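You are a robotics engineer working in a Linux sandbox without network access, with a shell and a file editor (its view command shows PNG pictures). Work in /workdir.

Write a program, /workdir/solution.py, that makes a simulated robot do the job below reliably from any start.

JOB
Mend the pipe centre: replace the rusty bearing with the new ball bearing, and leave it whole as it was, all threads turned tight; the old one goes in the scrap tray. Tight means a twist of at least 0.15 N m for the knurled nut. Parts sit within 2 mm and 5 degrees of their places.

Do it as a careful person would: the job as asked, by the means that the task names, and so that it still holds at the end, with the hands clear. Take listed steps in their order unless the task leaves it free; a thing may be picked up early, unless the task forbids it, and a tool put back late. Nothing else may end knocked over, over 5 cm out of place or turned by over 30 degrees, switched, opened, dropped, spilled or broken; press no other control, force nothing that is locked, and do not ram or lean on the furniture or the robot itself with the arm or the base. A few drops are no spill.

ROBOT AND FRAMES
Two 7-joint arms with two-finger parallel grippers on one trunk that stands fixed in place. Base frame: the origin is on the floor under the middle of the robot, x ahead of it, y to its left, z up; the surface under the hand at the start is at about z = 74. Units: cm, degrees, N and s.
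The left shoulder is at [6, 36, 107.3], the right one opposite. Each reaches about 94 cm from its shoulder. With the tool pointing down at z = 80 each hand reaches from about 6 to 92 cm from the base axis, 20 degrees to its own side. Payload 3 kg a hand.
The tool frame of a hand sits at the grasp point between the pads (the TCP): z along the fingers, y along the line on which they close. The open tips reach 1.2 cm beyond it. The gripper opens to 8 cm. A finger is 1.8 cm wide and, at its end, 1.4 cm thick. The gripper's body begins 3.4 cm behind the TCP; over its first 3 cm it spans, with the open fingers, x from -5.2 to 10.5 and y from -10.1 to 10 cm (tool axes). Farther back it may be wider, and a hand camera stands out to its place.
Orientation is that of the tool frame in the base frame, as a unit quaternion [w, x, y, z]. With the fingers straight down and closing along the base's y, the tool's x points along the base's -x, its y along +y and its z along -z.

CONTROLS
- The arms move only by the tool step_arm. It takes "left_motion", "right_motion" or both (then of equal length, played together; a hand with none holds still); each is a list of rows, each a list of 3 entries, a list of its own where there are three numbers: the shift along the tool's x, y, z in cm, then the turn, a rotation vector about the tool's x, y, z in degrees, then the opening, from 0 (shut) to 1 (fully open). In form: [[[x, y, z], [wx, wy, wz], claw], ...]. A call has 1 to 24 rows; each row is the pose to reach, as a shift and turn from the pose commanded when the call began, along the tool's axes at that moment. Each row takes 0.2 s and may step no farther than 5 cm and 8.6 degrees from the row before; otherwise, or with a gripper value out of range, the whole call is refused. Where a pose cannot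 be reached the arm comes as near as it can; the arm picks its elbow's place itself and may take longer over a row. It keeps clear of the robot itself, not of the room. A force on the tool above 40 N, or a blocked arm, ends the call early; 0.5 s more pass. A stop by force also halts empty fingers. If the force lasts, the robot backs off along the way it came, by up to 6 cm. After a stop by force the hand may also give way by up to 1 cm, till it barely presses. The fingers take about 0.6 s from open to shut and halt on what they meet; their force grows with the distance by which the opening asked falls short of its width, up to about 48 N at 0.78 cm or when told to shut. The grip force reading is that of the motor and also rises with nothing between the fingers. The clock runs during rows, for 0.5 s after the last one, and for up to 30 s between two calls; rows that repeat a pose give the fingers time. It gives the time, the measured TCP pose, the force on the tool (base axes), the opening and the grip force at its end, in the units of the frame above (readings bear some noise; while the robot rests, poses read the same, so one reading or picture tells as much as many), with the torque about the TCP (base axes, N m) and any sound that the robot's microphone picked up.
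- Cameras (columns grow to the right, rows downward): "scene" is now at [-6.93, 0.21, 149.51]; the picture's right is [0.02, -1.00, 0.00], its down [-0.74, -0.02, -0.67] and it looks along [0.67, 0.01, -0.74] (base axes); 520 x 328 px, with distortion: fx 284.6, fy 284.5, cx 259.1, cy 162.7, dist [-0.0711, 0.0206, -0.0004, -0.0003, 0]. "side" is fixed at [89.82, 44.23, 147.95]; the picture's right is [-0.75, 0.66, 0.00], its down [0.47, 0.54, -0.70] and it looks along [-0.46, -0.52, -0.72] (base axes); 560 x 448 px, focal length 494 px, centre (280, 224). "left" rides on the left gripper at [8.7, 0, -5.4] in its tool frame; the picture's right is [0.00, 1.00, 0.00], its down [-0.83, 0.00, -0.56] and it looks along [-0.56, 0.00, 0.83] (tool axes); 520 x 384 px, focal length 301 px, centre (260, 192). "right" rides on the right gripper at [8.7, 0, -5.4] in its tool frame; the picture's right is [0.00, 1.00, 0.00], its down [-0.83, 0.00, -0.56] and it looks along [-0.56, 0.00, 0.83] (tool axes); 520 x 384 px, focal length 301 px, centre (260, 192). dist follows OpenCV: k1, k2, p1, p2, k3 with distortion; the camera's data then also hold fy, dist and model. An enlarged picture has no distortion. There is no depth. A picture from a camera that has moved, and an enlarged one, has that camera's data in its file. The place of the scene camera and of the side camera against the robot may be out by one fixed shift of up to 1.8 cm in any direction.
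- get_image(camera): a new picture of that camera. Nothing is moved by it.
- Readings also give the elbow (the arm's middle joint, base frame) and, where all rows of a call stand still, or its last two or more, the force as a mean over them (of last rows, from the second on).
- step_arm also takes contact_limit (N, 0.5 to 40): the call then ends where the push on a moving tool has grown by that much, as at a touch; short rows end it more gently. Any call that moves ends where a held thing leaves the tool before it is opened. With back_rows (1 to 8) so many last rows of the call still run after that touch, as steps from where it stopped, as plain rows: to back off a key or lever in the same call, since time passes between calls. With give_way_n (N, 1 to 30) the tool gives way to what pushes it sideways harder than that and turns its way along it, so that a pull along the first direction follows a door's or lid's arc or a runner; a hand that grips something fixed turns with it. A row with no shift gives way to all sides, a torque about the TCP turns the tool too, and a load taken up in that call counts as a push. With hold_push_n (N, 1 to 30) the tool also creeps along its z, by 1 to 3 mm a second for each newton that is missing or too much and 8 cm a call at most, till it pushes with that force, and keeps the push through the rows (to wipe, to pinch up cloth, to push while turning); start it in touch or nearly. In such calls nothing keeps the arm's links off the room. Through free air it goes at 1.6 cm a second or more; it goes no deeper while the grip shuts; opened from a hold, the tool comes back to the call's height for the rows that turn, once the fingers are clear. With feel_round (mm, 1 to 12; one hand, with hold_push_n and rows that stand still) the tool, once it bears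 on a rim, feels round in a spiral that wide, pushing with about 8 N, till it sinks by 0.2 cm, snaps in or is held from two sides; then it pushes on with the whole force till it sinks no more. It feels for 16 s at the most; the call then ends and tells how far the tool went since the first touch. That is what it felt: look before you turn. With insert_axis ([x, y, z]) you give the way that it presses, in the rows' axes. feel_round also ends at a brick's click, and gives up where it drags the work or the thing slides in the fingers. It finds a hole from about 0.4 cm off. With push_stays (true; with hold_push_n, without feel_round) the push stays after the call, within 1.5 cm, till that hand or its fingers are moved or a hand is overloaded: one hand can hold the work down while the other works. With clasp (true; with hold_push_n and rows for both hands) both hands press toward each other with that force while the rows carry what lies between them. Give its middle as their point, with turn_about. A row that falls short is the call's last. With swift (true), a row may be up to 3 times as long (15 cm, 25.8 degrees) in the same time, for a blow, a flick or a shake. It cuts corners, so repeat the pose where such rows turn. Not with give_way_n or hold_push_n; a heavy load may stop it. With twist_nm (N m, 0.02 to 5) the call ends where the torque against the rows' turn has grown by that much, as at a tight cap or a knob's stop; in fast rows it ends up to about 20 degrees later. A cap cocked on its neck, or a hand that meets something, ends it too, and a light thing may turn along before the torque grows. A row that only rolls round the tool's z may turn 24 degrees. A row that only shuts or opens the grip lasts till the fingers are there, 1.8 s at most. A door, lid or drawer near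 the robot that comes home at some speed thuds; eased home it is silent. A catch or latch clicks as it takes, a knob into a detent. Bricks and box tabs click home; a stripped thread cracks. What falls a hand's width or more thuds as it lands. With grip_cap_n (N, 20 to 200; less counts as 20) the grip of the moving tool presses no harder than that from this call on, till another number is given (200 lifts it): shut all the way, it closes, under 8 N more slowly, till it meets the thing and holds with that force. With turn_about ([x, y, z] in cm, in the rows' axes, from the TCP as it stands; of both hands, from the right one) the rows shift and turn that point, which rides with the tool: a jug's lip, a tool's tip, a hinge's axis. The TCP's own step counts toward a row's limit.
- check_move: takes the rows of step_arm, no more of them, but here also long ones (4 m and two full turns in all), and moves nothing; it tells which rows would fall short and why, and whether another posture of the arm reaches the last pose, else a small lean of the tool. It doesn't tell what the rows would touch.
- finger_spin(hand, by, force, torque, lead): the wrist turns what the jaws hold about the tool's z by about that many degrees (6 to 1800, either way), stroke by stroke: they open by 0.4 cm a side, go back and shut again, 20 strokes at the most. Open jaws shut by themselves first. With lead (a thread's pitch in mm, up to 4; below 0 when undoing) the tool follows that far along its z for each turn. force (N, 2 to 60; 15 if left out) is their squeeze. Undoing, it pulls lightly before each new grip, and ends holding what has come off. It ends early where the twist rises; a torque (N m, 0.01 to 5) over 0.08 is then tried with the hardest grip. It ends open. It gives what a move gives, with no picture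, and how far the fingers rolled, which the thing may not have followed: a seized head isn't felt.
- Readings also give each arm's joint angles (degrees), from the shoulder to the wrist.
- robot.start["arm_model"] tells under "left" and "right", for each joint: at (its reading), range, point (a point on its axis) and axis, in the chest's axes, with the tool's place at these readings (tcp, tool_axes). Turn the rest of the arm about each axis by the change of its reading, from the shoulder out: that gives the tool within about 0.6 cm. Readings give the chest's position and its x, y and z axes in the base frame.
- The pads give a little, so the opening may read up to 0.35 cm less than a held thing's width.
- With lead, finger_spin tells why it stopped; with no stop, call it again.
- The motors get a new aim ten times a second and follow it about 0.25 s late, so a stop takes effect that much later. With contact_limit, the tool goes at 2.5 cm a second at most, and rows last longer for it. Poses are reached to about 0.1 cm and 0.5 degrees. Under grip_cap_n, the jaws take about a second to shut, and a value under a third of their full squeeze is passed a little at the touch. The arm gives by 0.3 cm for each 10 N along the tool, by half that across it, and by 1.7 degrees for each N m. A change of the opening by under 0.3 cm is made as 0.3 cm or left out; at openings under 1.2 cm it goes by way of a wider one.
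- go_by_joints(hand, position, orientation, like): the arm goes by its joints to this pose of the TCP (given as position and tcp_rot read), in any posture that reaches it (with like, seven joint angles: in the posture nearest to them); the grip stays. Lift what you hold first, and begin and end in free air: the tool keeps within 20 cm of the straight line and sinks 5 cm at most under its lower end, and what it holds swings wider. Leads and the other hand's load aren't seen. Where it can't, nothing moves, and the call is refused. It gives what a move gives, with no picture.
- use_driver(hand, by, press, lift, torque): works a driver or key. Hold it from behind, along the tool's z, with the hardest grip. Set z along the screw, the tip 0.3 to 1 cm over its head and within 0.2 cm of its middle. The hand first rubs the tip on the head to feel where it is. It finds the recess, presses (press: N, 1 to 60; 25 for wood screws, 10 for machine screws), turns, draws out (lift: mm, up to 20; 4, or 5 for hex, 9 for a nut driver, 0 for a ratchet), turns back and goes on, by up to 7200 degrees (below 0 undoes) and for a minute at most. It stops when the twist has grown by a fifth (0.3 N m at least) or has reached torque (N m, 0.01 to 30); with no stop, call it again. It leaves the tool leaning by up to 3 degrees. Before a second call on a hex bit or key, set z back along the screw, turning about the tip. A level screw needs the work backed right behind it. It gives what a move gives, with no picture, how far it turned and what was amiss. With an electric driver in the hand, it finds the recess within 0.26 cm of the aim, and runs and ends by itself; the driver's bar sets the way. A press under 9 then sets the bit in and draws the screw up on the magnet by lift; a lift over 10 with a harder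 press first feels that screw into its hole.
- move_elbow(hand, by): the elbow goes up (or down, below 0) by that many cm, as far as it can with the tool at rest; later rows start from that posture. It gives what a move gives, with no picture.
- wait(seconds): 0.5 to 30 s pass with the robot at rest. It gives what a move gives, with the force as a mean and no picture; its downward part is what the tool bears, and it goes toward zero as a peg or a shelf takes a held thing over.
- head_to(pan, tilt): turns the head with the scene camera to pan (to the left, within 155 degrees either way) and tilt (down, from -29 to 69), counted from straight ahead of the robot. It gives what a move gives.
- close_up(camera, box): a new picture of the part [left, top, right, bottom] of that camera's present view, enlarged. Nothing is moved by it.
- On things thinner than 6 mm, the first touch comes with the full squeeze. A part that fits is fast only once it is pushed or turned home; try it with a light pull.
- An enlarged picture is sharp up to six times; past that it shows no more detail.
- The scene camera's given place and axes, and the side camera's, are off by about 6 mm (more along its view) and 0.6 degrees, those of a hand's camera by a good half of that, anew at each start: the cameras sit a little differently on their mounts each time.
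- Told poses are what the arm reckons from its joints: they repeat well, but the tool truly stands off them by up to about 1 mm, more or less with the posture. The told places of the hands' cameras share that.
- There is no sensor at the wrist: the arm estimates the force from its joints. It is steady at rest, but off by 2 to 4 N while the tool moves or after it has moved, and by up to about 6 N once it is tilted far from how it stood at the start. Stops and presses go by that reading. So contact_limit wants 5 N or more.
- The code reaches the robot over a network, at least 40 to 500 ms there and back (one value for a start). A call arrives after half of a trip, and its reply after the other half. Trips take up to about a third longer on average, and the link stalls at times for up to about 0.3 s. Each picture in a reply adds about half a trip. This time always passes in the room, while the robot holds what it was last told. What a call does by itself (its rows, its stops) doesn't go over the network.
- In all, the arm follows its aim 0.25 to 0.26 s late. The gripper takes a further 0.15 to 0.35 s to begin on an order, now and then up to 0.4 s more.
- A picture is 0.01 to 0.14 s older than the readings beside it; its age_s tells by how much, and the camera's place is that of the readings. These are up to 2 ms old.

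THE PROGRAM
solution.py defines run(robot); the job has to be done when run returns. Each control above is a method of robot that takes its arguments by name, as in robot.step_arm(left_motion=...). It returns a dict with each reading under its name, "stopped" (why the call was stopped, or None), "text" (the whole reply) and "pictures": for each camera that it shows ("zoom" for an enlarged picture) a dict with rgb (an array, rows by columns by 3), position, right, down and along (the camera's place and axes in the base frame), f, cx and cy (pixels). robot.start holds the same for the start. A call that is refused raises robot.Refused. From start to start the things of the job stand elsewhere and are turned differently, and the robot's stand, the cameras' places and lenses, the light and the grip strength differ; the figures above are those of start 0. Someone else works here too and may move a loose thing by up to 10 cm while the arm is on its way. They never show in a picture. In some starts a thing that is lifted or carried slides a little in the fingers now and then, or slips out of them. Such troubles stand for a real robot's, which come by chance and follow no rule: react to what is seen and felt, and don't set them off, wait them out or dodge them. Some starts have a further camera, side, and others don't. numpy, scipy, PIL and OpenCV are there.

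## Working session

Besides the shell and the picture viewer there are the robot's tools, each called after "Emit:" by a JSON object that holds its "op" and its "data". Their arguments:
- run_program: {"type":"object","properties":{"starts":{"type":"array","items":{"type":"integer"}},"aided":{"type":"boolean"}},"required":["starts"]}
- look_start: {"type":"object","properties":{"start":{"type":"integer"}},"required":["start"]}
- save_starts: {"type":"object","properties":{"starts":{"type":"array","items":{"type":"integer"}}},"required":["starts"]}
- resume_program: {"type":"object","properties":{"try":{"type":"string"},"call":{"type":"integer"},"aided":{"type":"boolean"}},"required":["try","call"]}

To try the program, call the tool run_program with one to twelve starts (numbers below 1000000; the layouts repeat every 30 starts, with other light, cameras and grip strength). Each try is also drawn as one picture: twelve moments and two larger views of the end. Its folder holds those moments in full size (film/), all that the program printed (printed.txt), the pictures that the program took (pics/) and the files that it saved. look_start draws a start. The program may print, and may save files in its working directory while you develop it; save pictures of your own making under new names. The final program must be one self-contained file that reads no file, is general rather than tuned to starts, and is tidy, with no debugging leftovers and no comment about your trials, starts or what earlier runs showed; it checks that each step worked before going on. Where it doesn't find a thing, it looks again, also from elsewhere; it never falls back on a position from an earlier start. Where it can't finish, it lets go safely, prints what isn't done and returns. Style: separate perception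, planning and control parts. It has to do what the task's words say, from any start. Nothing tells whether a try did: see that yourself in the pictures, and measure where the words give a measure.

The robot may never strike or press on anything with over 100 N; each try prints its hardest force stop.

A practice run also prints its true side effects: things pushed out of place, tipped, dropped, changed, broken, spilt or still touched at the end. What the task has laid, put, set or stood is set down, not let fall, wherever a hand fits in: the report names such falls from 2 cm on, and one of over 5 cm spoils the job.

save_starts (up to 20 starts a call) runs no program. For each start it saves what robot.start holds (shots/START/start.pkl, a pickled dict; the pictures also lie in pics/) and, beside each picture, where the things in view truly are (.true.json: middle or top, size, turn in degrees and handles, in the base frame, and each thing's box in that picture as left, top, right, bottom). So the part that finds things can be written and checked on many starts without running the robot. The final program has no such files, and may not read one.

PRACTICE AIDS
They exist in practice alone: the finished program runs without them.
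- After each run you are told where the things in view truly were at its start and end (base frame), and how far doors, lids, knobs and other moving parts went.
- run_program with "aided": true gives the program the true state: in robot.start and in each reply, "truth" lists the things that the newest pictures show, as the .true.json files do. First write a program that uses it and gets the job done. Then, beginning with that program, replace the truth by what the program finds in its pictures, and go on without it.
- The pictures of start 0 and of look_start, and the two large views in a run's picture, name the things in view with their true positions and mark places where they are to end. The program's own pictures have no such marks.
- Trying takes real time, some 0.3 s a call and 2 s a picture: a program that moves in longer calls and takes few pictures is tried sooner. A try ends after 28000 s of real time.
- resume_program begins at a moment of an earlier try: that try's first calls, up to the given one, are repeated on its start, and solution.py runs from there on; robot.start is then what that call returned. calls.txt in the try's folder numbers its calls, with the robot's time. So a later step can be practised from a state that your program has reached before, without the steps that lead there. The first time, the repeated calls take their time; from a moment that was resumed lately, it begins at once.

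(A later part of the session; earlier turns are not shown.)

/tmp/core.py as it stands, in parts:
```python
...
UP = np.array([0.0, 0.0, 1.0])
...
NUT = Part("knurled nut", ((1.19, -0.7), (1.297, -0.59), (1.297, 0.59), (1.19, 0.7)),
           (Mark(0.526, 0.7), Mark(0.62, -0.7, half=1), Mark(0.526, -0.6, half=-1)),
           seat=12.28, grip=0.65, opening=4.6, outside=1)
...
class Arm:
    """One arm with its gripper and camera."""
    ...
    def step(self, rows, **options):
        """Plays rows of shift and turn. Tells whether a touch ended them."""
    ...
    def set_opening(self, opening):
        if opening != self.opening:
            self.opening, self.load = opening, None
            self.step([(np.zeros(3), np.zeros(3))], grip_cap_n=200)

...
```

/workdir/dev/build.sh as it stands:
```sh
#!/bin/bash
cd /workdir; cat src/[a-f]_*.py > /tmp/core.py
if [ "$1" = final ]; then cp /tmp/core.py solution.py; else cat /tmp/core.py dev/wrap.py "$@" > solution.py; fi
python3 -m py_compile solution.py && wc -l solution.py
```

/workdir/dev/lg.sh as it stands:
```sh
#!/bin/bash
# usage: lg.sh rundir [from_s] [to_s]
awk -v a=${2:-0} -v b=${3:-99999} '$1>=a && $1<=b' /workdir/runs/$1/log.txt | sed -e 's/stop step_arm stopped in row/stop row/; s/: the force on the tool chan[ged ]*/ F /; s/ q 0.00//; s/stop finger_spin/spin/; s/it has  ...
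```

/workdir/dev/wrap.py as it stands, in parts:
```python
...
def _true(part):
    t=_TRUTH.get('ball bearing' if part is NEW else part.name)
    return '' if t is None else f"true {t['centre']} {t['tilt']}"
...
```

View /tmp/m.png

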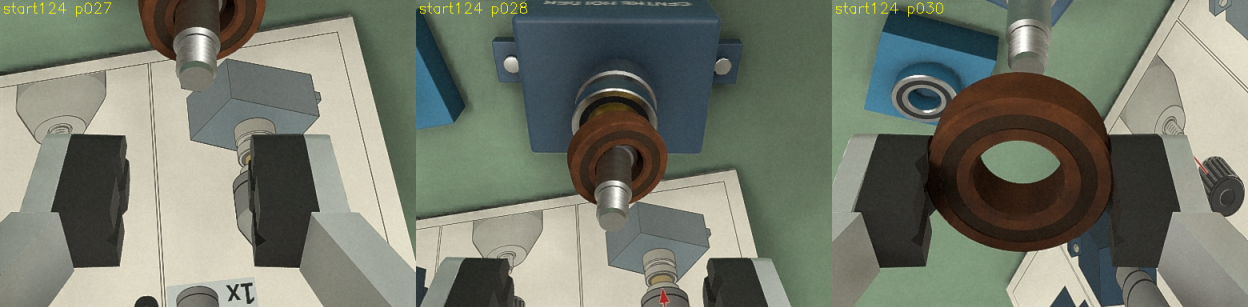

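Emit:
{"op": "run_program", "data": {"starts": [150,151,152,155,156,157,158,160,161,162,163,164], "aided": true}}

```text
start 150: the program ran to its end; ended at 699 s after 202 calls; force stops 0; side effects: none; picture: runs/028_start150/film.png
truly, at the start (base frame, cm): ball bearing middle [63.5, -29.0, 76.5], turned -91.0 degrees; cone head middle [57.0, -5.0, 82.8], turned -90.0 degrees; knurled nut middle [57.0, -5.0, 86.3], turned -90.0 degrees; scrap top [55.0, 20.0, 74.4], turned -87.0 degrees; bearing carton middle [63.5, -29.0, 75.0], turned -97.0 degrees; scrap tray middle [55.0, 20.0, 75.4], turned -87.0 degrees
truly, at the end (base frame, cm): ball bearing middle [57.0, -5.0, 83.1], turned -90.0 degrees; cone head middle [57.0, -5.0, 82.8], turned -90.0 degrees; knurled nut middle [57.0, -5.0, 86.3], turned 75.0 degrees; rusty bearing middle [55.0, 20.5, 74.9], turned -90.0 degrees; scrap top [55.0, 20.0, 74.4], turned -87.0 degrees; bearing carton middle [63.5, -29.0, 75.0], turned -97.0 degrees; scrap tray middle [55.0, 20.0, 75.4], turned -87.0 degrees
The pipe centre is mended and its nut is tight; the rusty bearing lies in the scrap tray.
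calls 202 pics 48 real 344 ['wist 0.4']

start 151: the program ran to its end; ended at 795 s after 243 calls; force stops 0; side effects: none; picture: runs/028_start151/film.png
truly, at the start (base frame, cm): ball bearing middle [55.2, -10.2, 76.5], turned -79.0 degrees; cone head middle [62.0, 0.0, 82.8], turned -90.0 degrees; knurled nut middle [62.0, 0.0, 86.3], turned -90.0 degrees; scrap top [60.0, 25.0, 74.4], turned -87.0 degrees; scrap tray middle [60.0, 25.0, 75.4], turned -87.0 degrees; bearing carton middle [55.2, -10.2, 75.0], turned -85.0 degrees; leaflet middle [79.6, -7.7, 87.3], turned -81.0 degrees
truly, at the end (base frame, cm): ball bearing middle [62.0, 0.0, 83.1], turned -94.0 degrees; cone head middle [62.0, 0.1, 82.8], turned -90.0 degrees; knurled nut middle [62.0, 0.0, 86.3], turned 92.0 degrees; rusty bearing middle [60.2, 24.9, 74.9], turned -25.0 degrees; scrap top [60.0, 25.0, 74.4], turned -87.0 degrees; scrap tray middle [60.0, 25.0, 75.4], turned -87.0 degrees
Trying again: the rusty bearing slipped out of the fingers.
The pipe centre is mended and its nut is tight; the rusty bearing lies in the scrap tray.
calls 243 pics 53 real 374 ['wist 0.39']

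start 152: the program ran to its end; ended at 979 s after 375 calls; force stops 0; side effects: none; picture: runs/028_start152/film.png
truly, at the start (base frame, cm): ball bearing middle [43.5, -4.4, 76.5], turned -90.0 degrees; cone head middle [57.0, 5.0, 82.8], turned -90.0 degrees; knurled nut middle [57.0, 5.0, 86.3], turned -90.0 degrees; scrap top [55.0, 30.0, 74.4], turned -87.0 degrees; scrap tray middle [55.0, 30.0, 75.4], turned -87.0 degrees; bearing carton middle [43.5, -4.4, 75.0], turned -96.0 degrees; leaflet middle [78.8, 12.8, 87.3], turned -92.0 degrees
truly, at the end (base frame, cm): ball bearing middle [57.0, 5.0, 83.1], turned -90.0 degrees; cone head middle [57.0, 5.0, 82.8], turned -15.0 degrees; knurled nut middle [57.0, 5.0, 86.3], turned 87.0 degrees; rusty bearing middle [55.2, 30.1, 74.9], turned -90.0 degrees; scrap top [55.0, 30.0, 74.4], turned -87.0 degrees; scrap tray middle [55.0, 30.0, 75.4], turned -87.0 degrees
Trying again: the cone head slipped out of the fingers.
Trying again: the cone head slipped out of the fingers.
The pipe centre is mended and its nut is tight; the rusty bearing lies in the scrap tray.
calls 375 pics 69 real 496 ['wist 0.24', 'wist 0.23', 'wist 0.41']

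start 155: the program ran to its end; ended at 829 s after 270 calls; force stops 0; side effects: none; picture: runs/028_start155/film.png
truly, at the start (base frame, cm): ball bearing middle [55.9, -24.7, 76.5], turned -123.0 degrees; cone head middle [57.0, -10.0, 82.8], turned -90.0 degrees; knurled nut middle [57.0, -10.0, 86.3], turned -90.0 degrees; scrap top [55.0, 15.0, 74.4], turned -87.0 degrees; scrap tray middle [55.0, 15.0, 75.4], turned -87.0 degrees; bearing carton middle [55.9, -24.7, 75.0], turned -129.0 degrees
truly, at the end (base frame, cm): ball bearing middle [57.0, -10.0, 83.1], turned -123.0 degrees; cone head middle [57.0, -10.0, 82.8], turned -90.0 degrees; knurled nut middle [57.0, -10.0, 86.3], turned -135.0 degrees; rusty bearing middle [55.3, 15.5, 74.9], turned -90.0 degrees; scrap top [55.0, 15.0, 74.4], turned -87.0 degrees; bearing carton middle [55.9, -24.7, 75.0], turned -129.0 degrees; scrap tray middle [55.0, 15.0, 75.4], turned -87.0 degrees
Trying again: the knurled nut slipped out of the fingers.
The pipe centre is mended and its nut is tight; the rusty bearing lies in the scrap tray.
calls 270 pics 57 real 425 ['wist 0.51']

start 156: the program ran to its end; ended at 683 s after 212 calls; force stops 0; side effects: none; picture: runs/028_start156/film.png
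truly, at the start (base frame, cm): ball bearing middle [58.6, -14.2, 76.5], turned -102.0 degrees; cone head middle [62.0, 5.0, 82.8], turned -90.0 degrees; knurled nut middle [62.0, 5.0, 86.3], turned -90.0 degrees; scrap top [60.0, 30.0, 74.4], turned -87.0 degrees; scrap tray middle [60.0, 30.0, 75.4], turned -87.0 degrees; bearing carton middle [58.6, -14.2, 75.0], turned -108.0 degrees
truly, at the end (base frame, cm): ball bearing middle [62.0, 5.0, 83.1], turned -103.0 degrees; cone head middle [62.0, 4.9, 82.8], turned -90.0 degrees; knurled nut middle [62.0, 5.0, 86.3], turned 84.0 degrees; rusty bearing middle [60.3, 29.8, 74.9], turned -90.0 degrees; scrap top [60.0, 30.0, 74.4], turned -87.0 degrees; scrap tray middle [60.0, 30.0, 75.4], turned -87.0 degrees; bearing carton middle [58.6, -14.2, 75.0], turned -108.0 degrees
The pipe centre is mended and its nut is tight; the rusty bearing lies in the scrap tray.
calls 212 pics 48 real 337 ['wist 0.39']

start 157: the program ran to its end; ended at 804 s after 209 calls; force stops 0; side effects: none; picture: runs/028_start157/film.png
truly, at the start (base frame, cm): ball bearing middle [60.6, -20.9, 76.5], turned -102.0 degrees; cone head middle [62.0, 0.0, 82.8], turned -90.0 degrees; knurled nut middle [62.0, 0.0, 86.3], turned -90.0 degrees; scrap top [60.0, 25.0, 74.4], turned -87.0 degrees; bearing carton middle [60.6, -20.9, 75.0], turned -108.0 degrees; scrap tray middle [60.0, 25.0, 75.4], turned -87.0 degrees; leaflet middle [91.0, 1.7, 87.3], turned -81.0 degrees
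truly, at the end (base frame, cm): ball bearing middle [62.0, 0.0, 83.1], turned -102.0 degrees; cone head middle [62.0, 0.0, 82.8], turned -90.0 degrees; knurled nut middle [62.0, 0.0, 86.3], turned 45.0 degrees; rusty bearing middle [60.1, 25.0, 74.9], turned -90.0 degrees; scrap top [60.0, 25.0, 74.4], turned -87.0 degrees; scrap tray middle [60.0, 25.0, 75.4], turned -87.0 degrees; bearing carton middle [60.6, -20.9, 75.0], turned -108.0 degrees
The pipe centre is mended and its nut is tight; the rusty bearing lies in the scrap tray.
calls 209 pics 48 real 403 ['wist 0.42']

start 158: the program ran to its end; ended at 686 s after 207 calls; force stops 0; side effects: none; picture: runs/028_start158/film.png
truly, at the start (base frame, cm): ball bearing middle [58.7, -14.2, 76.5], turned -107.0 degrees; cone head middle [57.0, 5.0, 82.8], turned -90.0 degrees; knurled nut middle [57.0, 5.0, 86.3], turned -90.0 degrees; scrap top [55.0, 30.0, 74.4], turned -87.0 degrees; bearing carton middle [58.7, -14.2, 75.0], turned -113.0 degrees; scrap tray middle [55.0, 30.0, 75.4], turned -87.0 degrees; leaflet middle [83.4, -8.0, 87.3], turned -99.0 degrees
truly, at the end (base frame, cm): ball bearing middle [57.0, 5.0, 83.1], turned -107.0 degrees; cone head middle [57.0, 5.0, 82.8], turned -91.0 degrees; knurled nut middle [57.0, 5.0, 86.3], turned 74.0 degrees; rusty bearing middle [55.2, 30.2, 74.9], turned -90.0 degrees; scrap top [55.0, 30.0, 74.4], turned -87.0 degrees; scrap tray middle [55.0, 30.0, 75.4], turned -87.0 degrees; bearing carton middle [58.7, -14.3, 75.0], turned -113.0 degrees
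The pipe centre is mended and its nut is tight; the rusty bearing lies in the scrap tray.
calls 207 pics 48 real 367 ['wist 0.61']

start 160: the program ran to its end; ended at 750 s after 233 calls; force stops 0; side effects: none; picture: runs/028_start160/film.png
truly, at the start (base frame, cm): ball bearing middle [45.2, -22.4, 76.5], turned -122.0 degrees; cone head middle [57.0, 0.0, 82.8], turned -90.0 degrees; knurled nut middle [57.0, 0.0, 86.3], turned -90.0 degrees; scrap top [55.0, 25.0, 74.4], turned -87.0 degrees; leaflet middle [76.9, -9.7, 87.3], turned -78.0 degrees; bearing carton middle [45.2, -22.4, 75.0], turned -128.0 degrees; scrap tray middle [55.0, 25.0, 75.4], turned -87.0 degrees; lid middle [92.0, -50.0, 89.3], turned -90.0 degrees
truly, at the end (base frame, cm): ball bearing middle [57.0, 0.0, 83.1], turned -120.0 degrees; cone head middle [57.0, 0.0, 82.8], turned 16.0 degrees; knurled nut middle [57.0, 0.0, 86.3], turned 74.0 degrees; rusty bearing middle [54.7, 24.9, 74.9], turned -90.0 degrees; scrap top [55.0, 25.0, 74.4], turned -87.0 degrees; bearing carton middle [45.2, -22.4, 75.0], turned -128.0 degrees; scrap tray middle [55.0, 25.0, 75.4], turned -87.0 degrees
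Trying again: the cone head is not where it was.
The pipe centre is mended and its nut is tight; the rusty bearing lies in the scrap tray.
calls 233 pics 53 real 382 ['wist 0.58']

start 161: the program ran to its end; ended at 783 s after 230 calls; force stops 0; side effects: none; picture: runs/028_start161/film.png
truly, at the start (base frame, cm): ball bearing middle [59.4, -28.0, 76.5], turned -126.0 degrees; cone head middle [62.0, -5.0, 82.8], turned -90.0 degrees; knurled nut middle [62.0, -5.0, 86.3], turned -90.0 degrees; scrap top [60.0, 20.0, 74.4], turned -87.0 degrees; bearing carton middle [59.4, -28.0, 75.0], turned -132.0 degrees; scrap tray middle [60.0, 20.0, 75.4], turned -87.0 degrees; leaflet middle [89.9, -15.0, 87.3], turned -84.0 degrees
truly, at the end (base frame, cm): ball bearing middle [62.0, -5.0, 83.1], turned -134.0 degrees; cone head middle [61.9, -5.0, 82.8], turned -112.0 degrees; knurled nut middle [62.0, -5.0, 86.3], turned 73.0 degrees; rusty bearing middle [60.5, 20.0, 74.9], turned -91.0 degrees; scrap top [60.0, 20.0, 74.4], turned -87.0 degrees; bearing carton middle [59.4, -28.0, 75.0], turned -132.0 degrees; scrap tray middle [60.0, 20.0, 75.4], turned -87.0 degrees
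Trying again: the cone head is not where it was.
The pipe centre is mended and its nut is tight; the rusty bearing lies in the scrap tray.
calls 230 pics 52 real 405 ['wist 0.4']

start 162: the program ran to its end; ended at 833 s after 291 calls; force stops 0; side effects: none; picture: runs/028_start162/film.png
truly, at the start (base frame, cm): ball bearing middle [71.1, -20.8, 76.5], turned -114.0 degrees; cone head middle [62.0, -10.0, 82.8], turned -90.0 degrees; knurled nut middle [62.0, -10.0, 86.3], turned -90.0 degrees; scrap top [60.0, 15.0, 74.4], turned -87.0 degrees; bearing carton middle [71.1, -20.8, 75.0], turned -120.0 degrees; scrap tray middle [60.0, 15.0, 75.4], turned -87.0 degrees
truly, at the end (base frame, cm): ball bearing middle [62.0, -10.0, 83.1], turned -109.0 degrees; cone head middle [62.0, -10.0, 82.8], turned -90.0 degrees; knurled nut middle [62.0, -10.0, 86.3], turned 74.0 degrees; rusty bearing middle [60.1, 15.3, 74.9], turned -91.0 degrees; scrap top [60.0, 15.0, 74.4], turned -87.0 degrees; scrap tray middle [60.0, 15.0, 75.4], turned -87.0 degrees
Trying again: the knurled nut slipped out of the fingers.
Trying again: the new bearing slipped out of the fingers.
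The pipe centre is mended and its nut is tight; the rusty bearing lies in the scrap tray.
calls 291 pics 60 real 437 ['wist 0.4']

start 163: the program ran to its end; ended at 395 s after 126 calls; force stops 0; side effects: pc nut on the floor; picture: runs/028_start163/film.png
truly, at the start (base frame, cm): ball bearing middle [74.3, -29.1, 76.5], turned -98.0 degrees; cone head middle [72.0, -5.0, 82.8], turned -90.0 degrees; knurled nut middle [72.0, -5.0, 86.3], turned -90.0 degrees; scrap top [70.0, 20.0, 74.4], turned -87.0 degrees; bearing carton middle [74.3, -29.1, 75.0], turned -104.0 degrees; scrap tray middle [70.0, 20.0, 75.4], turned -87.0 degrees
truly, at the end (base frame, cm): ball bearing middle [74.3, -29.1, 76.5], turned -98.0 degrees; cone head middle [72.0, -5.0, 82.8], turned -90.0 degrees; knurled nut middle [79.9, 174.7, 1.3], turned 25.0 degrees; scrap top [70.0, 20.0, 74.4], turned -87.0 degrees
Trying again: the knurled nut slipped out of the fingers.
Stopped: the knurled nut is nowhere to be seen. Not done: take the nut off; take the cone head off; scrap the rusty bearing; fit the new bearing; put the cone head back; screw the nut on tight; check the scrap tray; take the hands clear.
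calls 126 pics 27 real 217 []

start 164: the program ran to its end; ended at 716 s after 211 calls; force stops 0; side effects: none; picture: runs/028_start164/film.png
truly, at the start (base frame, cm): ball bearing middle [44.2, -20.4, 76.5], turned -88.0 degrees; cone head middle [57.0, -10.0, 82.8], turned -90.0 degrees; knurled nut middle [57.0, -10.0, 86.3], turned -90.0 degrees; scrap top [55.0, 15.0, 74.4], turned -87.0 degrees; scrap tray middle [55.0, 15.0, 75.4], turned -87.0 degrees; leaflet middle [87.1, -5.4, 87.3], turned -93.0 degrees; bearing carton middle [44.2, -20.4, 75.0], turned -94.0 degrees
truly, at the end (base frame, cm): ball bearing middle [57.0, -10.0, 83.1], turned -89.0 degrees; cone head middle [57.0, -10.0, 82.8], turned -90.0 degrees; knurled nut middle [57.0, -10.0, 86.3], turned 89.0 degrees; rusty bearing middle [55.2, 15.4, 74.9], turned -90.0 degrees; scrap top [55.0, 15.0, 74.4], turned -87.0 degrees; bearing carton middle [44.2, -20.4, 75.0], turned -94.0 degrees; scrap tray middle [55.0, 15.0, 75.4], turned -87.0 degrees
The pipe centre is mended and its nut is tight; the rusty bearing lies in the scrap tray.
calls 211 pics 48 real 355 ['wist 0.55']
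```

```bash
cd /workdir; W=170 dev/lg.sh 028_start163 | sed -n '4,14p'; echo; for d in runs/02[5-8]*/ runs/01[789]*/; do [ -f $d/log.txt ] && grep -A6 "left the tool" $d/log.txt | grep -E "left the tool|look . " | sed -e 's/stop step_arm stopped in //; s/the held thing left the tool//; s/q 0\...//; s/  */ /g' | awk -v d=$(basename $d) '/row/ {printf "\n%s %s", d, substr($0,index($0,"row"),62); n=0; next} n==0 {i=index($0,"true"); printf " -> %s %s", $(NF>8?6:5), substr($0,i,32); n=1}'; done | grep -v '^$' | cut -c1-150
```

```text
 68.1 # 38 p16 look r nut [72.03 -5.06 86.24] lean 0.0 q 0.79 true [72.0, -5.0, 86.3] 0 
 150.6 # 44 p16 spin [72.0, -5.09, 87.36] [-0.2, -0.3, -1.4] 3.91 -961.0
 226.3 # 45 p16 spin [72.01, -5.08, 87.63] [0.0, -1.0, -0.7] 3.92 -890.0
 283.3 # 46 p16 spin OFF [72.0, -5.07, 88.5] [0.5, -0.2, 0.0] 2.46 -600.0
 286.6 # 48 p16 took nut 2.45 [-3, 50, 39, 79, -34, 63, -188]
 289.1 # 49 p16 stop row 10 (right hand): the held thing left the tool [66.97, -6.35, 89.97] [0.7, 0.1, 0.3] 0.0 
 303.3 # 56 p17 look r nut None true [79.9, 174.7, 1.3] 90 guess [72.01 -5.06 86.28]
 312.1 # 63 p20 short left hand would fall short: row 7, 8, 9, 10 (row 7: the arm is stretched; short by 3.9 cm and 0.0 degrees; no 
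 312.1 # 64 p20 short left hand would fall short: row 7, 8, 9, 10 (row 7: the arm is stretched; short by 3.9 cm and 3.0 degrees; no 
 312.1 # 65 p20 short left hand would fall short: row 7, 8, 9, 10 (row 7: the arm is stretched; short by 3.9 cm and 3.0 degrees; no 
 312.1 # 66 p20 short left hand would fall short: row 7, 8, 9, 10 (row 7: the arm is stretched; short by 3.9 cm and 6.0 degrees; no 

025_start72 row 19 (right hand): [57.74, 10.29, 79.69] [-2.5, -0.4, 0.4] 0 -> rusty true [57.8, 12.3, 74.9] 180 
026_start72 row 11 (right hand): [58.46, -15.41, 92.01] [0.4, 0.6, 0.7] 3. -> cone true [57.7, -19.4, 76.7] 0 
027_start124 row 1 (right hand): ; [56.67, -5.11, 90.08] [0.7, 0.7, -0.5] 0 -> rusty true [57.0, -4.9, 83.6] 16 
027_start131 row 6 (right hand): ; [59.53, -27.97, 83.64] [-0.6, -0.7, 1.5] -> new true [59.4, -28.3, 76.5] 0 
028_start151 row 12 (left hand): ; [51.98, 8.03, 84.38] [-0.3, -0.6, 1.6] 1 -> rusty true [52.3, 8.1, 74.5] 0 
028_start152 row 11 (right hand): [49.03, -21.16, 88.88] [1.9, 1.2, -2.7] 3 -> cone true [54.6, -21.2, 76.5] 120 
028_start152 row 4 (right hand): ; [48.47, -27.05, 92.02] [2.3, 0.2, -0.1]  -> cone true [43.3, -21.9, 76.5] 90 
028_start155 row 7 (right hand): ; [53.91, -10.36, 89.99] [0.0, 0.9, -1.0]  -> r true [46.8, -12.7, 75.3] 90 gues
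028_start162 row 15 (right hand): [54.84, -10.85, 90.07] [0.2, 1.1, -0.8] 0 -> r true [51.6, -13.6, 74.7] 180 
028_start162 row 6 (right hand): ; [71.06, -20.72, 78.9] [0.3, 1.3, -2.1] 0 -> new true [71.0, -20.8, 76.5] 0 
028_start163 row 10 (right hand): [66.97, -6.35, 89.97] [0.7, 0.1, 0.3] 0.0 -> r true [79.9, 174.7, 1.3] 90 guess
017_start1 row 5 (right hand): ; [38.72, -8.43, 83.44] [-0.4, 1.5, 0.1] 1 -> cone true [38.8, -8.1, 76.7] 0 
017_start6 row 5 (right hand): ; [51.12, -2.79, 92.18] [0.9, 1.0, -1.1] 3 -> r true [53.0, -4.9, 76.7] 0 
018_start11 row 8 (right hand): ; [60.59, 14.95, 89.9] [-3.1, 0.3, -0.9] 0 -> rusty true [60.8, 10.4, 74.5] 0 
018_start14 row 8 (right hand): ; [37.05, 7.82, 86.07] [0.8, -0.9, -1.4] 2 -> cone true [37.1, 14.2, 76.5] 90 
018_start14 row 6 (right hand): ; [37.94, 7.71, 84.95] [0.1, 0.7, -1.4] 3. -> cone true [36.1, 8.5, 76.5] 90 
018_start3 row 9 (right hand): ; [52.98, 4.97, 89.86] [0.0, -0.5, 0.2] 0. -> r true [42.3, 8.1, 74.7] 180 guess
018_start3 row 8 (right hand): ; [56.9, 4.91, 92.21] [-0.1, -1.4, 0.7] 3. -> cone true [57.0, 5.0, 82.8] 0 
018_start3 row 9 (left hand): ; [55.05, 30.04, 89.96] [-0.5, -0.5, -2.0]  -> rusty  397.2 #151 p35 look r rusty bea
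018_start3 row 5 (right hand): ; [40.95, 4.92, 80.68] [-0.7, -0.4, -0.2]  -> knurled true [41.4, 7.0, 74.7] 180 
018_start31 row 5 (right hand): ; [62.08, -0.04, 89.3] [0.1, -1.8, -0.9] 0 -> r true [62.0, 0.0, 82.8] 0 
018_start5 row 17 (right hand): [48.82, -10.01, 90.12] [-0.7, 0.7, 0.7] 0 -> r true [43.1, -16.3, 74.7] 180 
018_start5 row 8 (right hand): ; [43.12, -16.41, 83.82] [-0.1, 0.2, -0.4] -> r true [43.4, -20.5, 74.7] 180 
018_start5 row 8 (right hand): ; [56.97, -9.98, 92.3] [0.0, 1.7, -0.1] 3. -> cone true [57.0, -10.0, 82.8] 0 
018_start5 row 1 (right hand): ; [41.64, -10.07, 90.04] [0.3, 0.6, -0.4]  -> knurled true [39.8, -2.3, 74.7] 180 
018_start6 row 4 (right hand): ; [58.46, -13.97, 82.11] [-1.5, -0.5, -0.8 -> new true [58.7, -13.9, 76.5] 0 
```

View /workdir/runs/028_start163/film.png

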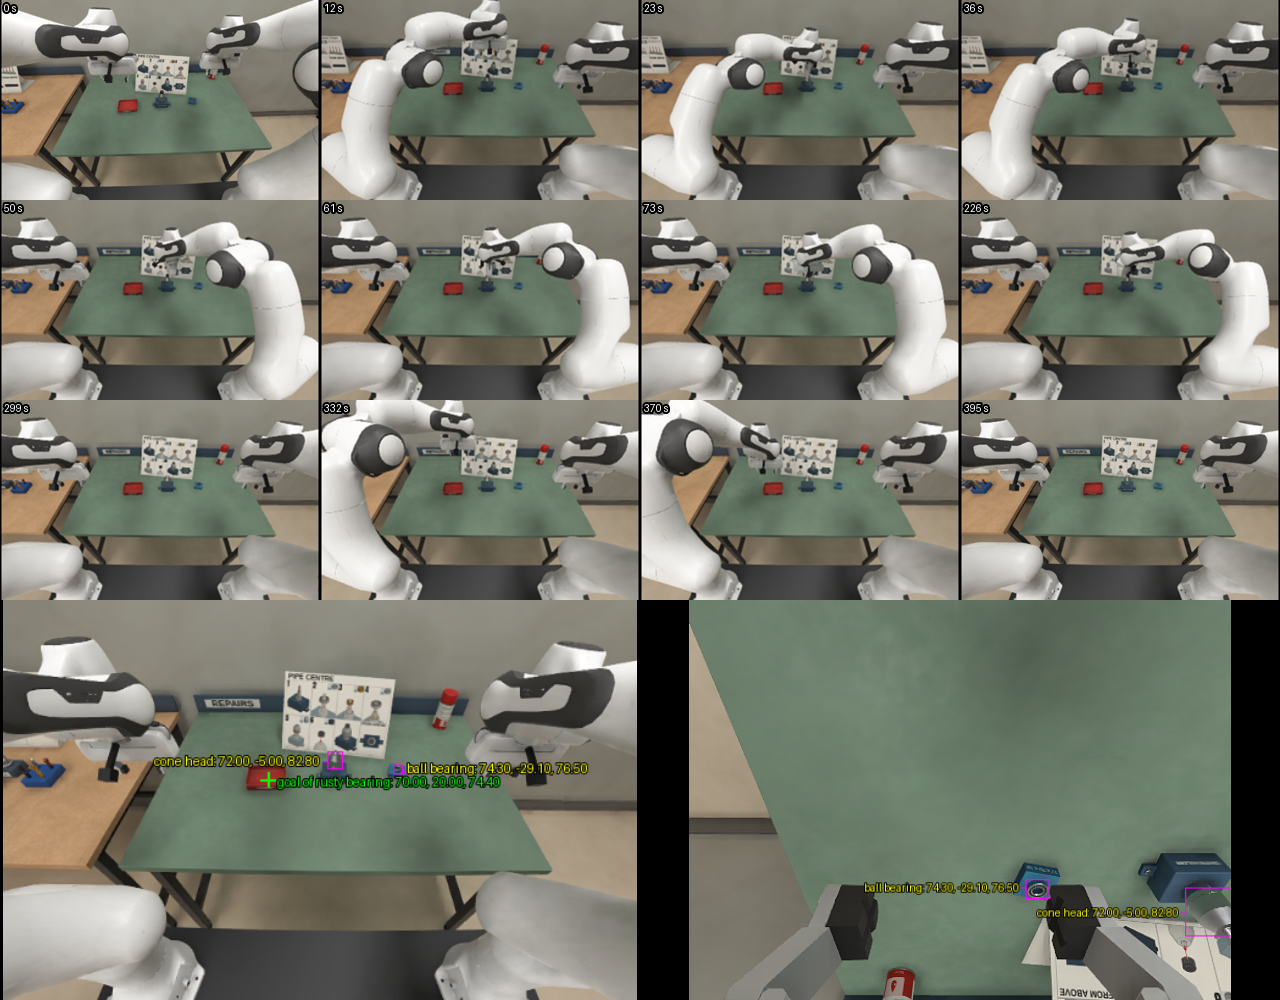

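```bash
cd /workdir; W=150 dev/lg.sh 028_start152 | tail -15; grep -c . runs/028_start152/calls.txt; awk '$2>880' runs/028_start152/calls.txt | awk '{print $4}' | uniq -c | tr '\n' ' '; for s in 026_start90 026_start94 028_start152 027_start124 028_start158; do echo $s $(grep took runs/$s/log.txt | sed 's/.*took//; s/\[.*//' | tr '\n' ';'); done
```

```text
 689.7 #313 p63 load nut [-0. -0.01 0.65] [57.07 4.9 89.36] lean 0.5 true [57.0, 5.0, 89.4] 0
 695.9 #317 p63 stop row 8 (right hand) F [57.03, 4.93, 87.83] [2.4, 2.7, 0.4] 2.52 
 697.5 #319 p64 load nut [-0.01 -0.01 0.69] [57.04 4.93 87.14] lean 0.0 true [57.0, 5.0, 87.2] 0
 763.1 #320 p64 spin [57.01, 4.94, 87.57] [1.9, 1.5, -1.0] 3.95 990.0
 826.2 #321 p64 spin [57.01, 5.0, 87.28] [1.6, -0.2, -0.3] 3.92 900.0
 870.9 #322 p64 spin HARD 0.52 N m [57.02, 4.96, 87.2] [2.6, 0.4, -0.3] 3.95 289.0
 872.1 #324 p65 look r nut [57.02 4.94 86.25] lean 0.0 q 0.65 true [57.0, 5.0, 86.3] 0 
 890.5 #339 p65 twist 0.24
 911.9 #340 p65 spin HARD 0.41 N m [57.05, 4.95, 86.97] [3.1, 0.5, -0.1] 4.03 27.0
 913.1 #342 p66 look r nut [57.05 4.88 86.27] lean 0.0 q 0.68 true [57.0, 5.0, 86.3] 0 
 931.0 #357 p66 twist 0.23
 958.9 #358 p66 spin HARD 0.40 N m [56.93, 4.94, 86.92] [2.1, 1.5, 0.2] 3.99 29.0
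 959.8 #360 p67 look r nut [57.05 4.9 86.25] lean 0.0 q 0.64 true [57.0, 5.0, 86.3] 0 
 971.0 #370 p67 twist 0.41
 972.2 #372 p68 look r nut [57.03 4.92 86.26] lean 0.1 q 0.79 true [57.0, 5.0, 86.3] 0 
375
     11 step_arm       1 finger_spin       1 step_arm       1 close_up      15 step_arm       1 finger_spin       1 step_arm       1 close_up      11 step_arm       1 close_up       2 step_arm       1 close_up 026_start90 knurled nut 2.51 ; cone head 4.98 ; rusty bearing 3.4 ; new bearing 3.4 ; cone head 4.98 ; knurled nut 2.51 ;
026_start94 knurled nut 2.52 ; cone head 5.0 ; rusty bearing 3.4 ; new bearing 3.33 ; cone head 5.0 ; knurled nut 2.52 ;
028_start152 knurled nut 2.52 ; cone head 4.97 ; rusty bearing 3.39 ; new bearing 3.39 ; cone head 4.97 ; cone head 4.97 ; cone head 4.9 ; cone head 4.83 ; cone head 4.83 ; knurled nut 2.52 ;
027_start124 knurled nut 2.46 ; cone head 4.96 ; rusty bearing 3.51 ; rusty bearing 3.33 ; new bearing 3.31 ; cone head 4.96 ; knurled nut 2.44 ;
028_start158 knurled nut 2.47 ; cone head 4.99 ; rusty bearing 3.38 ; new bearing 3.3 ; cone head 4.99 ; knurled nut 2.47 ;
```

```bash
cd /workdir; cat > dev/probe3.py <<'E'

def _twist(self):
    self.set_opening(0.0); at_rest=self.torque; ser=[at_rest]
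    for _ in range(12):
        self.step([(np.zeros(3), 1.5 * UP), (np.zeros(3), 3.0 * UP)]); ser.append(self.torque)
        if self.torque - at_rest > 0.4: break
    loaded=self.torque; self.set_opening(NUT.opening)
    print('series',np.round(np.array(ser)-self.torque,2),_true(NUT),_TRUTH['knurled nut']['yaw'])
    return loaded-self.torque
Arm.twist=_twist
E
dev/build.sh dev/probe3.py
```

```text
1703 solution.py
```

Emit:
{"op": "run_program", "data": {"starts": [90,94,152], "aided": true}}

```text
start 90: the program ran to its end; ended at 647 s after 360 calls; force stops 0; side effects: none; picture: runs/029_start90/film.png
truly, at the start (base frame, cm): ball bearing middle [63.5, -29.0, 76.5], turned -91.0 degrees; cone head middle [57.0, -5.0, 82.8], turned -90.0 degrees; knurled nut middle [57.0, -5.0, 86.3], turned -90.0 degrees; scrap top [55.0, 20.0, 74.4], turned -87.0 degrees; scrap tray middle [55.0, 20.0, 75.4], turned -87.0 degrees; bearing carton middle [63.5, -29.0, 75.0], turned -97.0 degrees
truly, at the end (base frame, cm): ball bearing middle [63.5, -29.0, 76.5], turned -91.0 degrees; cone head middle [57.0, -5.0, 82.8], turned -90.0 degrees; knurled nut middle [43.3, -26.1, 75.3], turned -90.0 degrees; scrap top [55.0, 20.0, 74.4], turned -87.0 degrees; bearing carton middle [63.5, -29.0, 75.0], turned -97.0 degrees; scrap tray middle [55.0, 20.0, 75.4], turned -87.0 degrees
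Trying again: the knurled nut slipped out of the fingers.
Trying again: the right arm does not get where it should.
Trying again: the right hand finds no free way there.
Trying again: the right hand finds no free way there.
Trying again: the right hand finds no free way there.
Trying again: the right hand finds no free way there.
Trying again: the right hand finds no free way there.
Trying again: the right hand finds no free way there.
Trying again: the right hand finds no free way there.
Trying again: the right hand finds no free way there.
Trying again: the right hand finds no free way there.
Trying again: the right hand finds no free way there.
Trying again: the right hand finds no free way there.
Trying again: the right hand finds no free way there.
Trying again: the right hand finds no free way there.
Stopped: the right hand finds no free way there. Not done: take the nut off; take the cone head off; scrap the rusty bearing; fit the new bearing; put the cone head back; screw the nut on tight; check the scrap tray; take the hands clear.
calls 360 pics 24 real 246 []

start 94: the program ran to its end; ended at 721 s after 210 calls; force stops 0; side effects: none; picture: runs/029_start94/film.png
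truly, at the start (base frame, cm): ball bearing middle [57.8, -17.8, 76.5], turned -73.0 degrees; cone head middle [57.0, -5.0, 82.8], turned -90.0 degrees; knurled nut middle [57.0, -5.0, 86.3], turned -90.0 degrees; scrap top [55.0, 20.0, 74.4], turned -87.0 degrees; leaflet middle [78.4, -15.6, 87.3], turned -78.0 degrees; bearing carton middle [57.8, -17.8, 75.0], turned -79.0 degrees; scrap tray middle [55.0, 20.0, 75.4], turned -87.0 degrees; lid middle [92.0, -55.0, 89.3], turned -90.0 degrees
truly, at the end (base frame, cm): ball bearing middle [57.0, -5.0, 83.1], turned -41.0 degrees; cone head middle [57.0, -5.0, 82.8], turned -92.0 degrees; knurled nut middle [57.0, -5.0, 86.3], turned 91.0 degrees; rusty bearing middle [54.9, 19.8, 74.9], turned -97.0 degrees; scrap top [55.0, 20.0, 74.4], turned -87.0 degrees; scrap tray middle [55.0, 20.0, 75.4], turned -87.0 degrees; bearing carton middle [57.8, -17.8, 75.0], turned -79.0 degrees
series [0.01 0.2  0.24 0.21 0.1  0.26 0.5 ] true [57.0, -5.0, 86.3] 0 91.0
The pipe centre is mended and its nut is tight; the rusty bearing lies in the scrap tray.
calls 210 pics 48 real 335 []

start 152: the program ran to its end; ended at 713 s after 234 calls; force stops 0; side effects: none; picture: runs/029_start152/film.png
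truly, at the start (base frame, cm): ball bearing middle [43.5, -4.4, 76.5], turned -90.0 degrees; cone head middle [57.0, 5.0, 82.8], turned -90.0 degrees; knurled nut middle [57.0, 5.0, 86.3], turned -90.0 degrees; scrap top [55.0, 30.0, 74.4], turned -87.0 degrees; scrap tray middle [55.0, 30.0, 75.4], turned -87.0 degrees; bearing carton middle [43.5, -4.4, 75.0], turned -96.0 degrees; leaflet middle [78.8, 12.8, 87.3], turned -92.0 degrees
truly, at the end (base frame, cm): ball bearing middle [57.0, 5.0, 83.1], turned -91.0 degrees; cone head middle [57.0, 4.9, 82.8], turned -90.0 degrees; knurled nut middle [57.0, 5.0, 86.3], turned 82.0 degrees; rusty bearing middle [55.3, 30.1, 74.9], turned -91.0 degrees; scrap top [55.0, 30.0, 74.4], turned -87.0 degrees; scrap tray middle [55.0, 30.0, 75.4], turned -87.0 degrees
Trying again: the rusty bearing slipped out of the fingers.
series [0.01 0.32 0.38 0.34 0.35 0.27 0.19 0.2  0.33 0.44] true [57.0, 5.0, 86.3] 0 82.0
The pipe centre is mended and its nut is tight; the rusty bearing lies in the scrap tray.
calls 234 pics 50 real 309 []
```

```bash
cd /workdir; W=200 dev/lg.sh 029_start90 | sed -n '3p;8,34p'
```

```text
 77.3 # 37 p15 survey {'navy': (array([57.05, -5.1 ]), 0), 'red': (array([55.09, 19.81]), 4), 'azure': (array([ 63.17, -28.59]), -9)} leaflet 16.6
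 276.9 # 50 p16 took nut 2.44 [-19, 34, 53, 116, -36, 48, -196]
 283.3 # 52 p16 stop row 1 (right hand): the held thing left the tool; [45.89, -7.92, 90.02] [-0.7, -0.3, 0.3] 0.0 
 300.0 # 61 p18 look r nut [51.51 -8.82 74.7 ] lean 180.0 q 0.83 true [51.5, -8.7, 74.7] 180 
 300.0 # 61 p18 search done nut
 303.1 # 64 p19 look r nut [51.51 -8.84 74.7 ] lean 180.0 q 0.86 true [51.5, -8.7, 74.7] 180 
 303.1 # 65 p19 target [51.51 -8.84 75.64] 10 30 4.6
 326.0 # 73 p19 took nut 2.48 [-20, 42, 45, 130, -119, 32, 114]
 336.1 # 78 p21 load nut [ 0.25 -0.01 0.91] [ 42.82 -27.12 89.88] lean 149.3 true [42.7, -27.1, 90.0] 150
 336.1 # 79 p21 target [ 43.91 -27.09 75.77] 0 -50 4.6
 355.3 # 87 p22 load nut [ 0.24 -0.04 0.95] [ 43.02 -27.15 75.13] lean 99.0 true [43.0, -27.1, 75.4] 100
 366.6 # 93 p23 look r nut [ 43.3 -26.23 75.3 ] lean 90.0 q 1.00 true [43.3, -26.1, 75.3] 90 
 380.9 # 99 p24 look r nut [ 43.33 -26.21 75.3 ] lean 90.0 q 0.97 true [43.3, -26.1, 75.3] 90 
 380.9 #100 p24 target [ 43.33 -26.21 75.64] 0 30 4.6
 400.6 #110 p24 take !! the right arm does not get where it should
 429.3 #131 p24 short right hand would fall short: row 1, 2, 3, 4, 5, 6, 7, 8, 9, 10 (row 1: joint 5, 6 at its end (1 is at the shou
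 429.3 #132 p24 short right hand would fall short: row 1, 2, 3, 4, 5, 6, 7, 8, 9, 10 (row 1: joint 5, 6 at its end (1 is at the shou
 429.3 #133 p24 short right hand would fall short: row 1, 2, 3, 4, 5, 6, 7, 8, 9, 10 (row 1: joint 5, 6 at its end (1 is at the shou
 429.3 #134 p24 short right hand would fall short: row 1, 2, 3, 4, 5, 6, 7, 8, 9, 10 (row 1: joint 5, 6 at its end (1 is at the shou
 429.3 #135 p24 short right hand would fall short: row 1, 2, 3, 4, 5, 6, 7, 8, 9, 10 (row 1: joint 5, 6 at its end (1 is at the shou
 429.3 #136 p24 short right hand would fall short: row 1, 2, 3, 4, 5, 6, 7, 8, 9, 10 (row 1: joint 5, 6 at its end (1 is at the shou
 429.3 #137 p24 short right hand would fall short: row 1, 2, 3, 4, 5, 6, 7, 8, 9, 10 (row 1: joint 5, 6 at its end (1 is at the shou
 429.3 #137 p24 first_reachable !! the right hand finds no free way there
 429.3 #137 p24 take !! the right hand finds no free way there
 454.9 #156 p24 short right hand would fall short: row 1, 2, 3, 4, 5, 6, 7, 8, 9, 10 (row 1: joint 5, 6 at its end (1 is at the shou
 454.9 #157 p24 short right hand would fall short: row 1, 2, 3, 4, 5, 6, 7, 8, 9, 10 (row 1: joint 5, 6 at its end (1 is at the shou
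 454.9 #158 p24 short right hand would fall short: row 1, 2, 3, 4, 5, 6, 7, 8, 9, 10 (row 1: joint 5, 6 at its end (1 is at the shou
 454.9 #159 p24 short right hand would fall short: row 1, 2, 3, 4, 5, 6, 7, 8, 9, 10 (row 1: joint 5, 6 at its end (1 is at the shou
```

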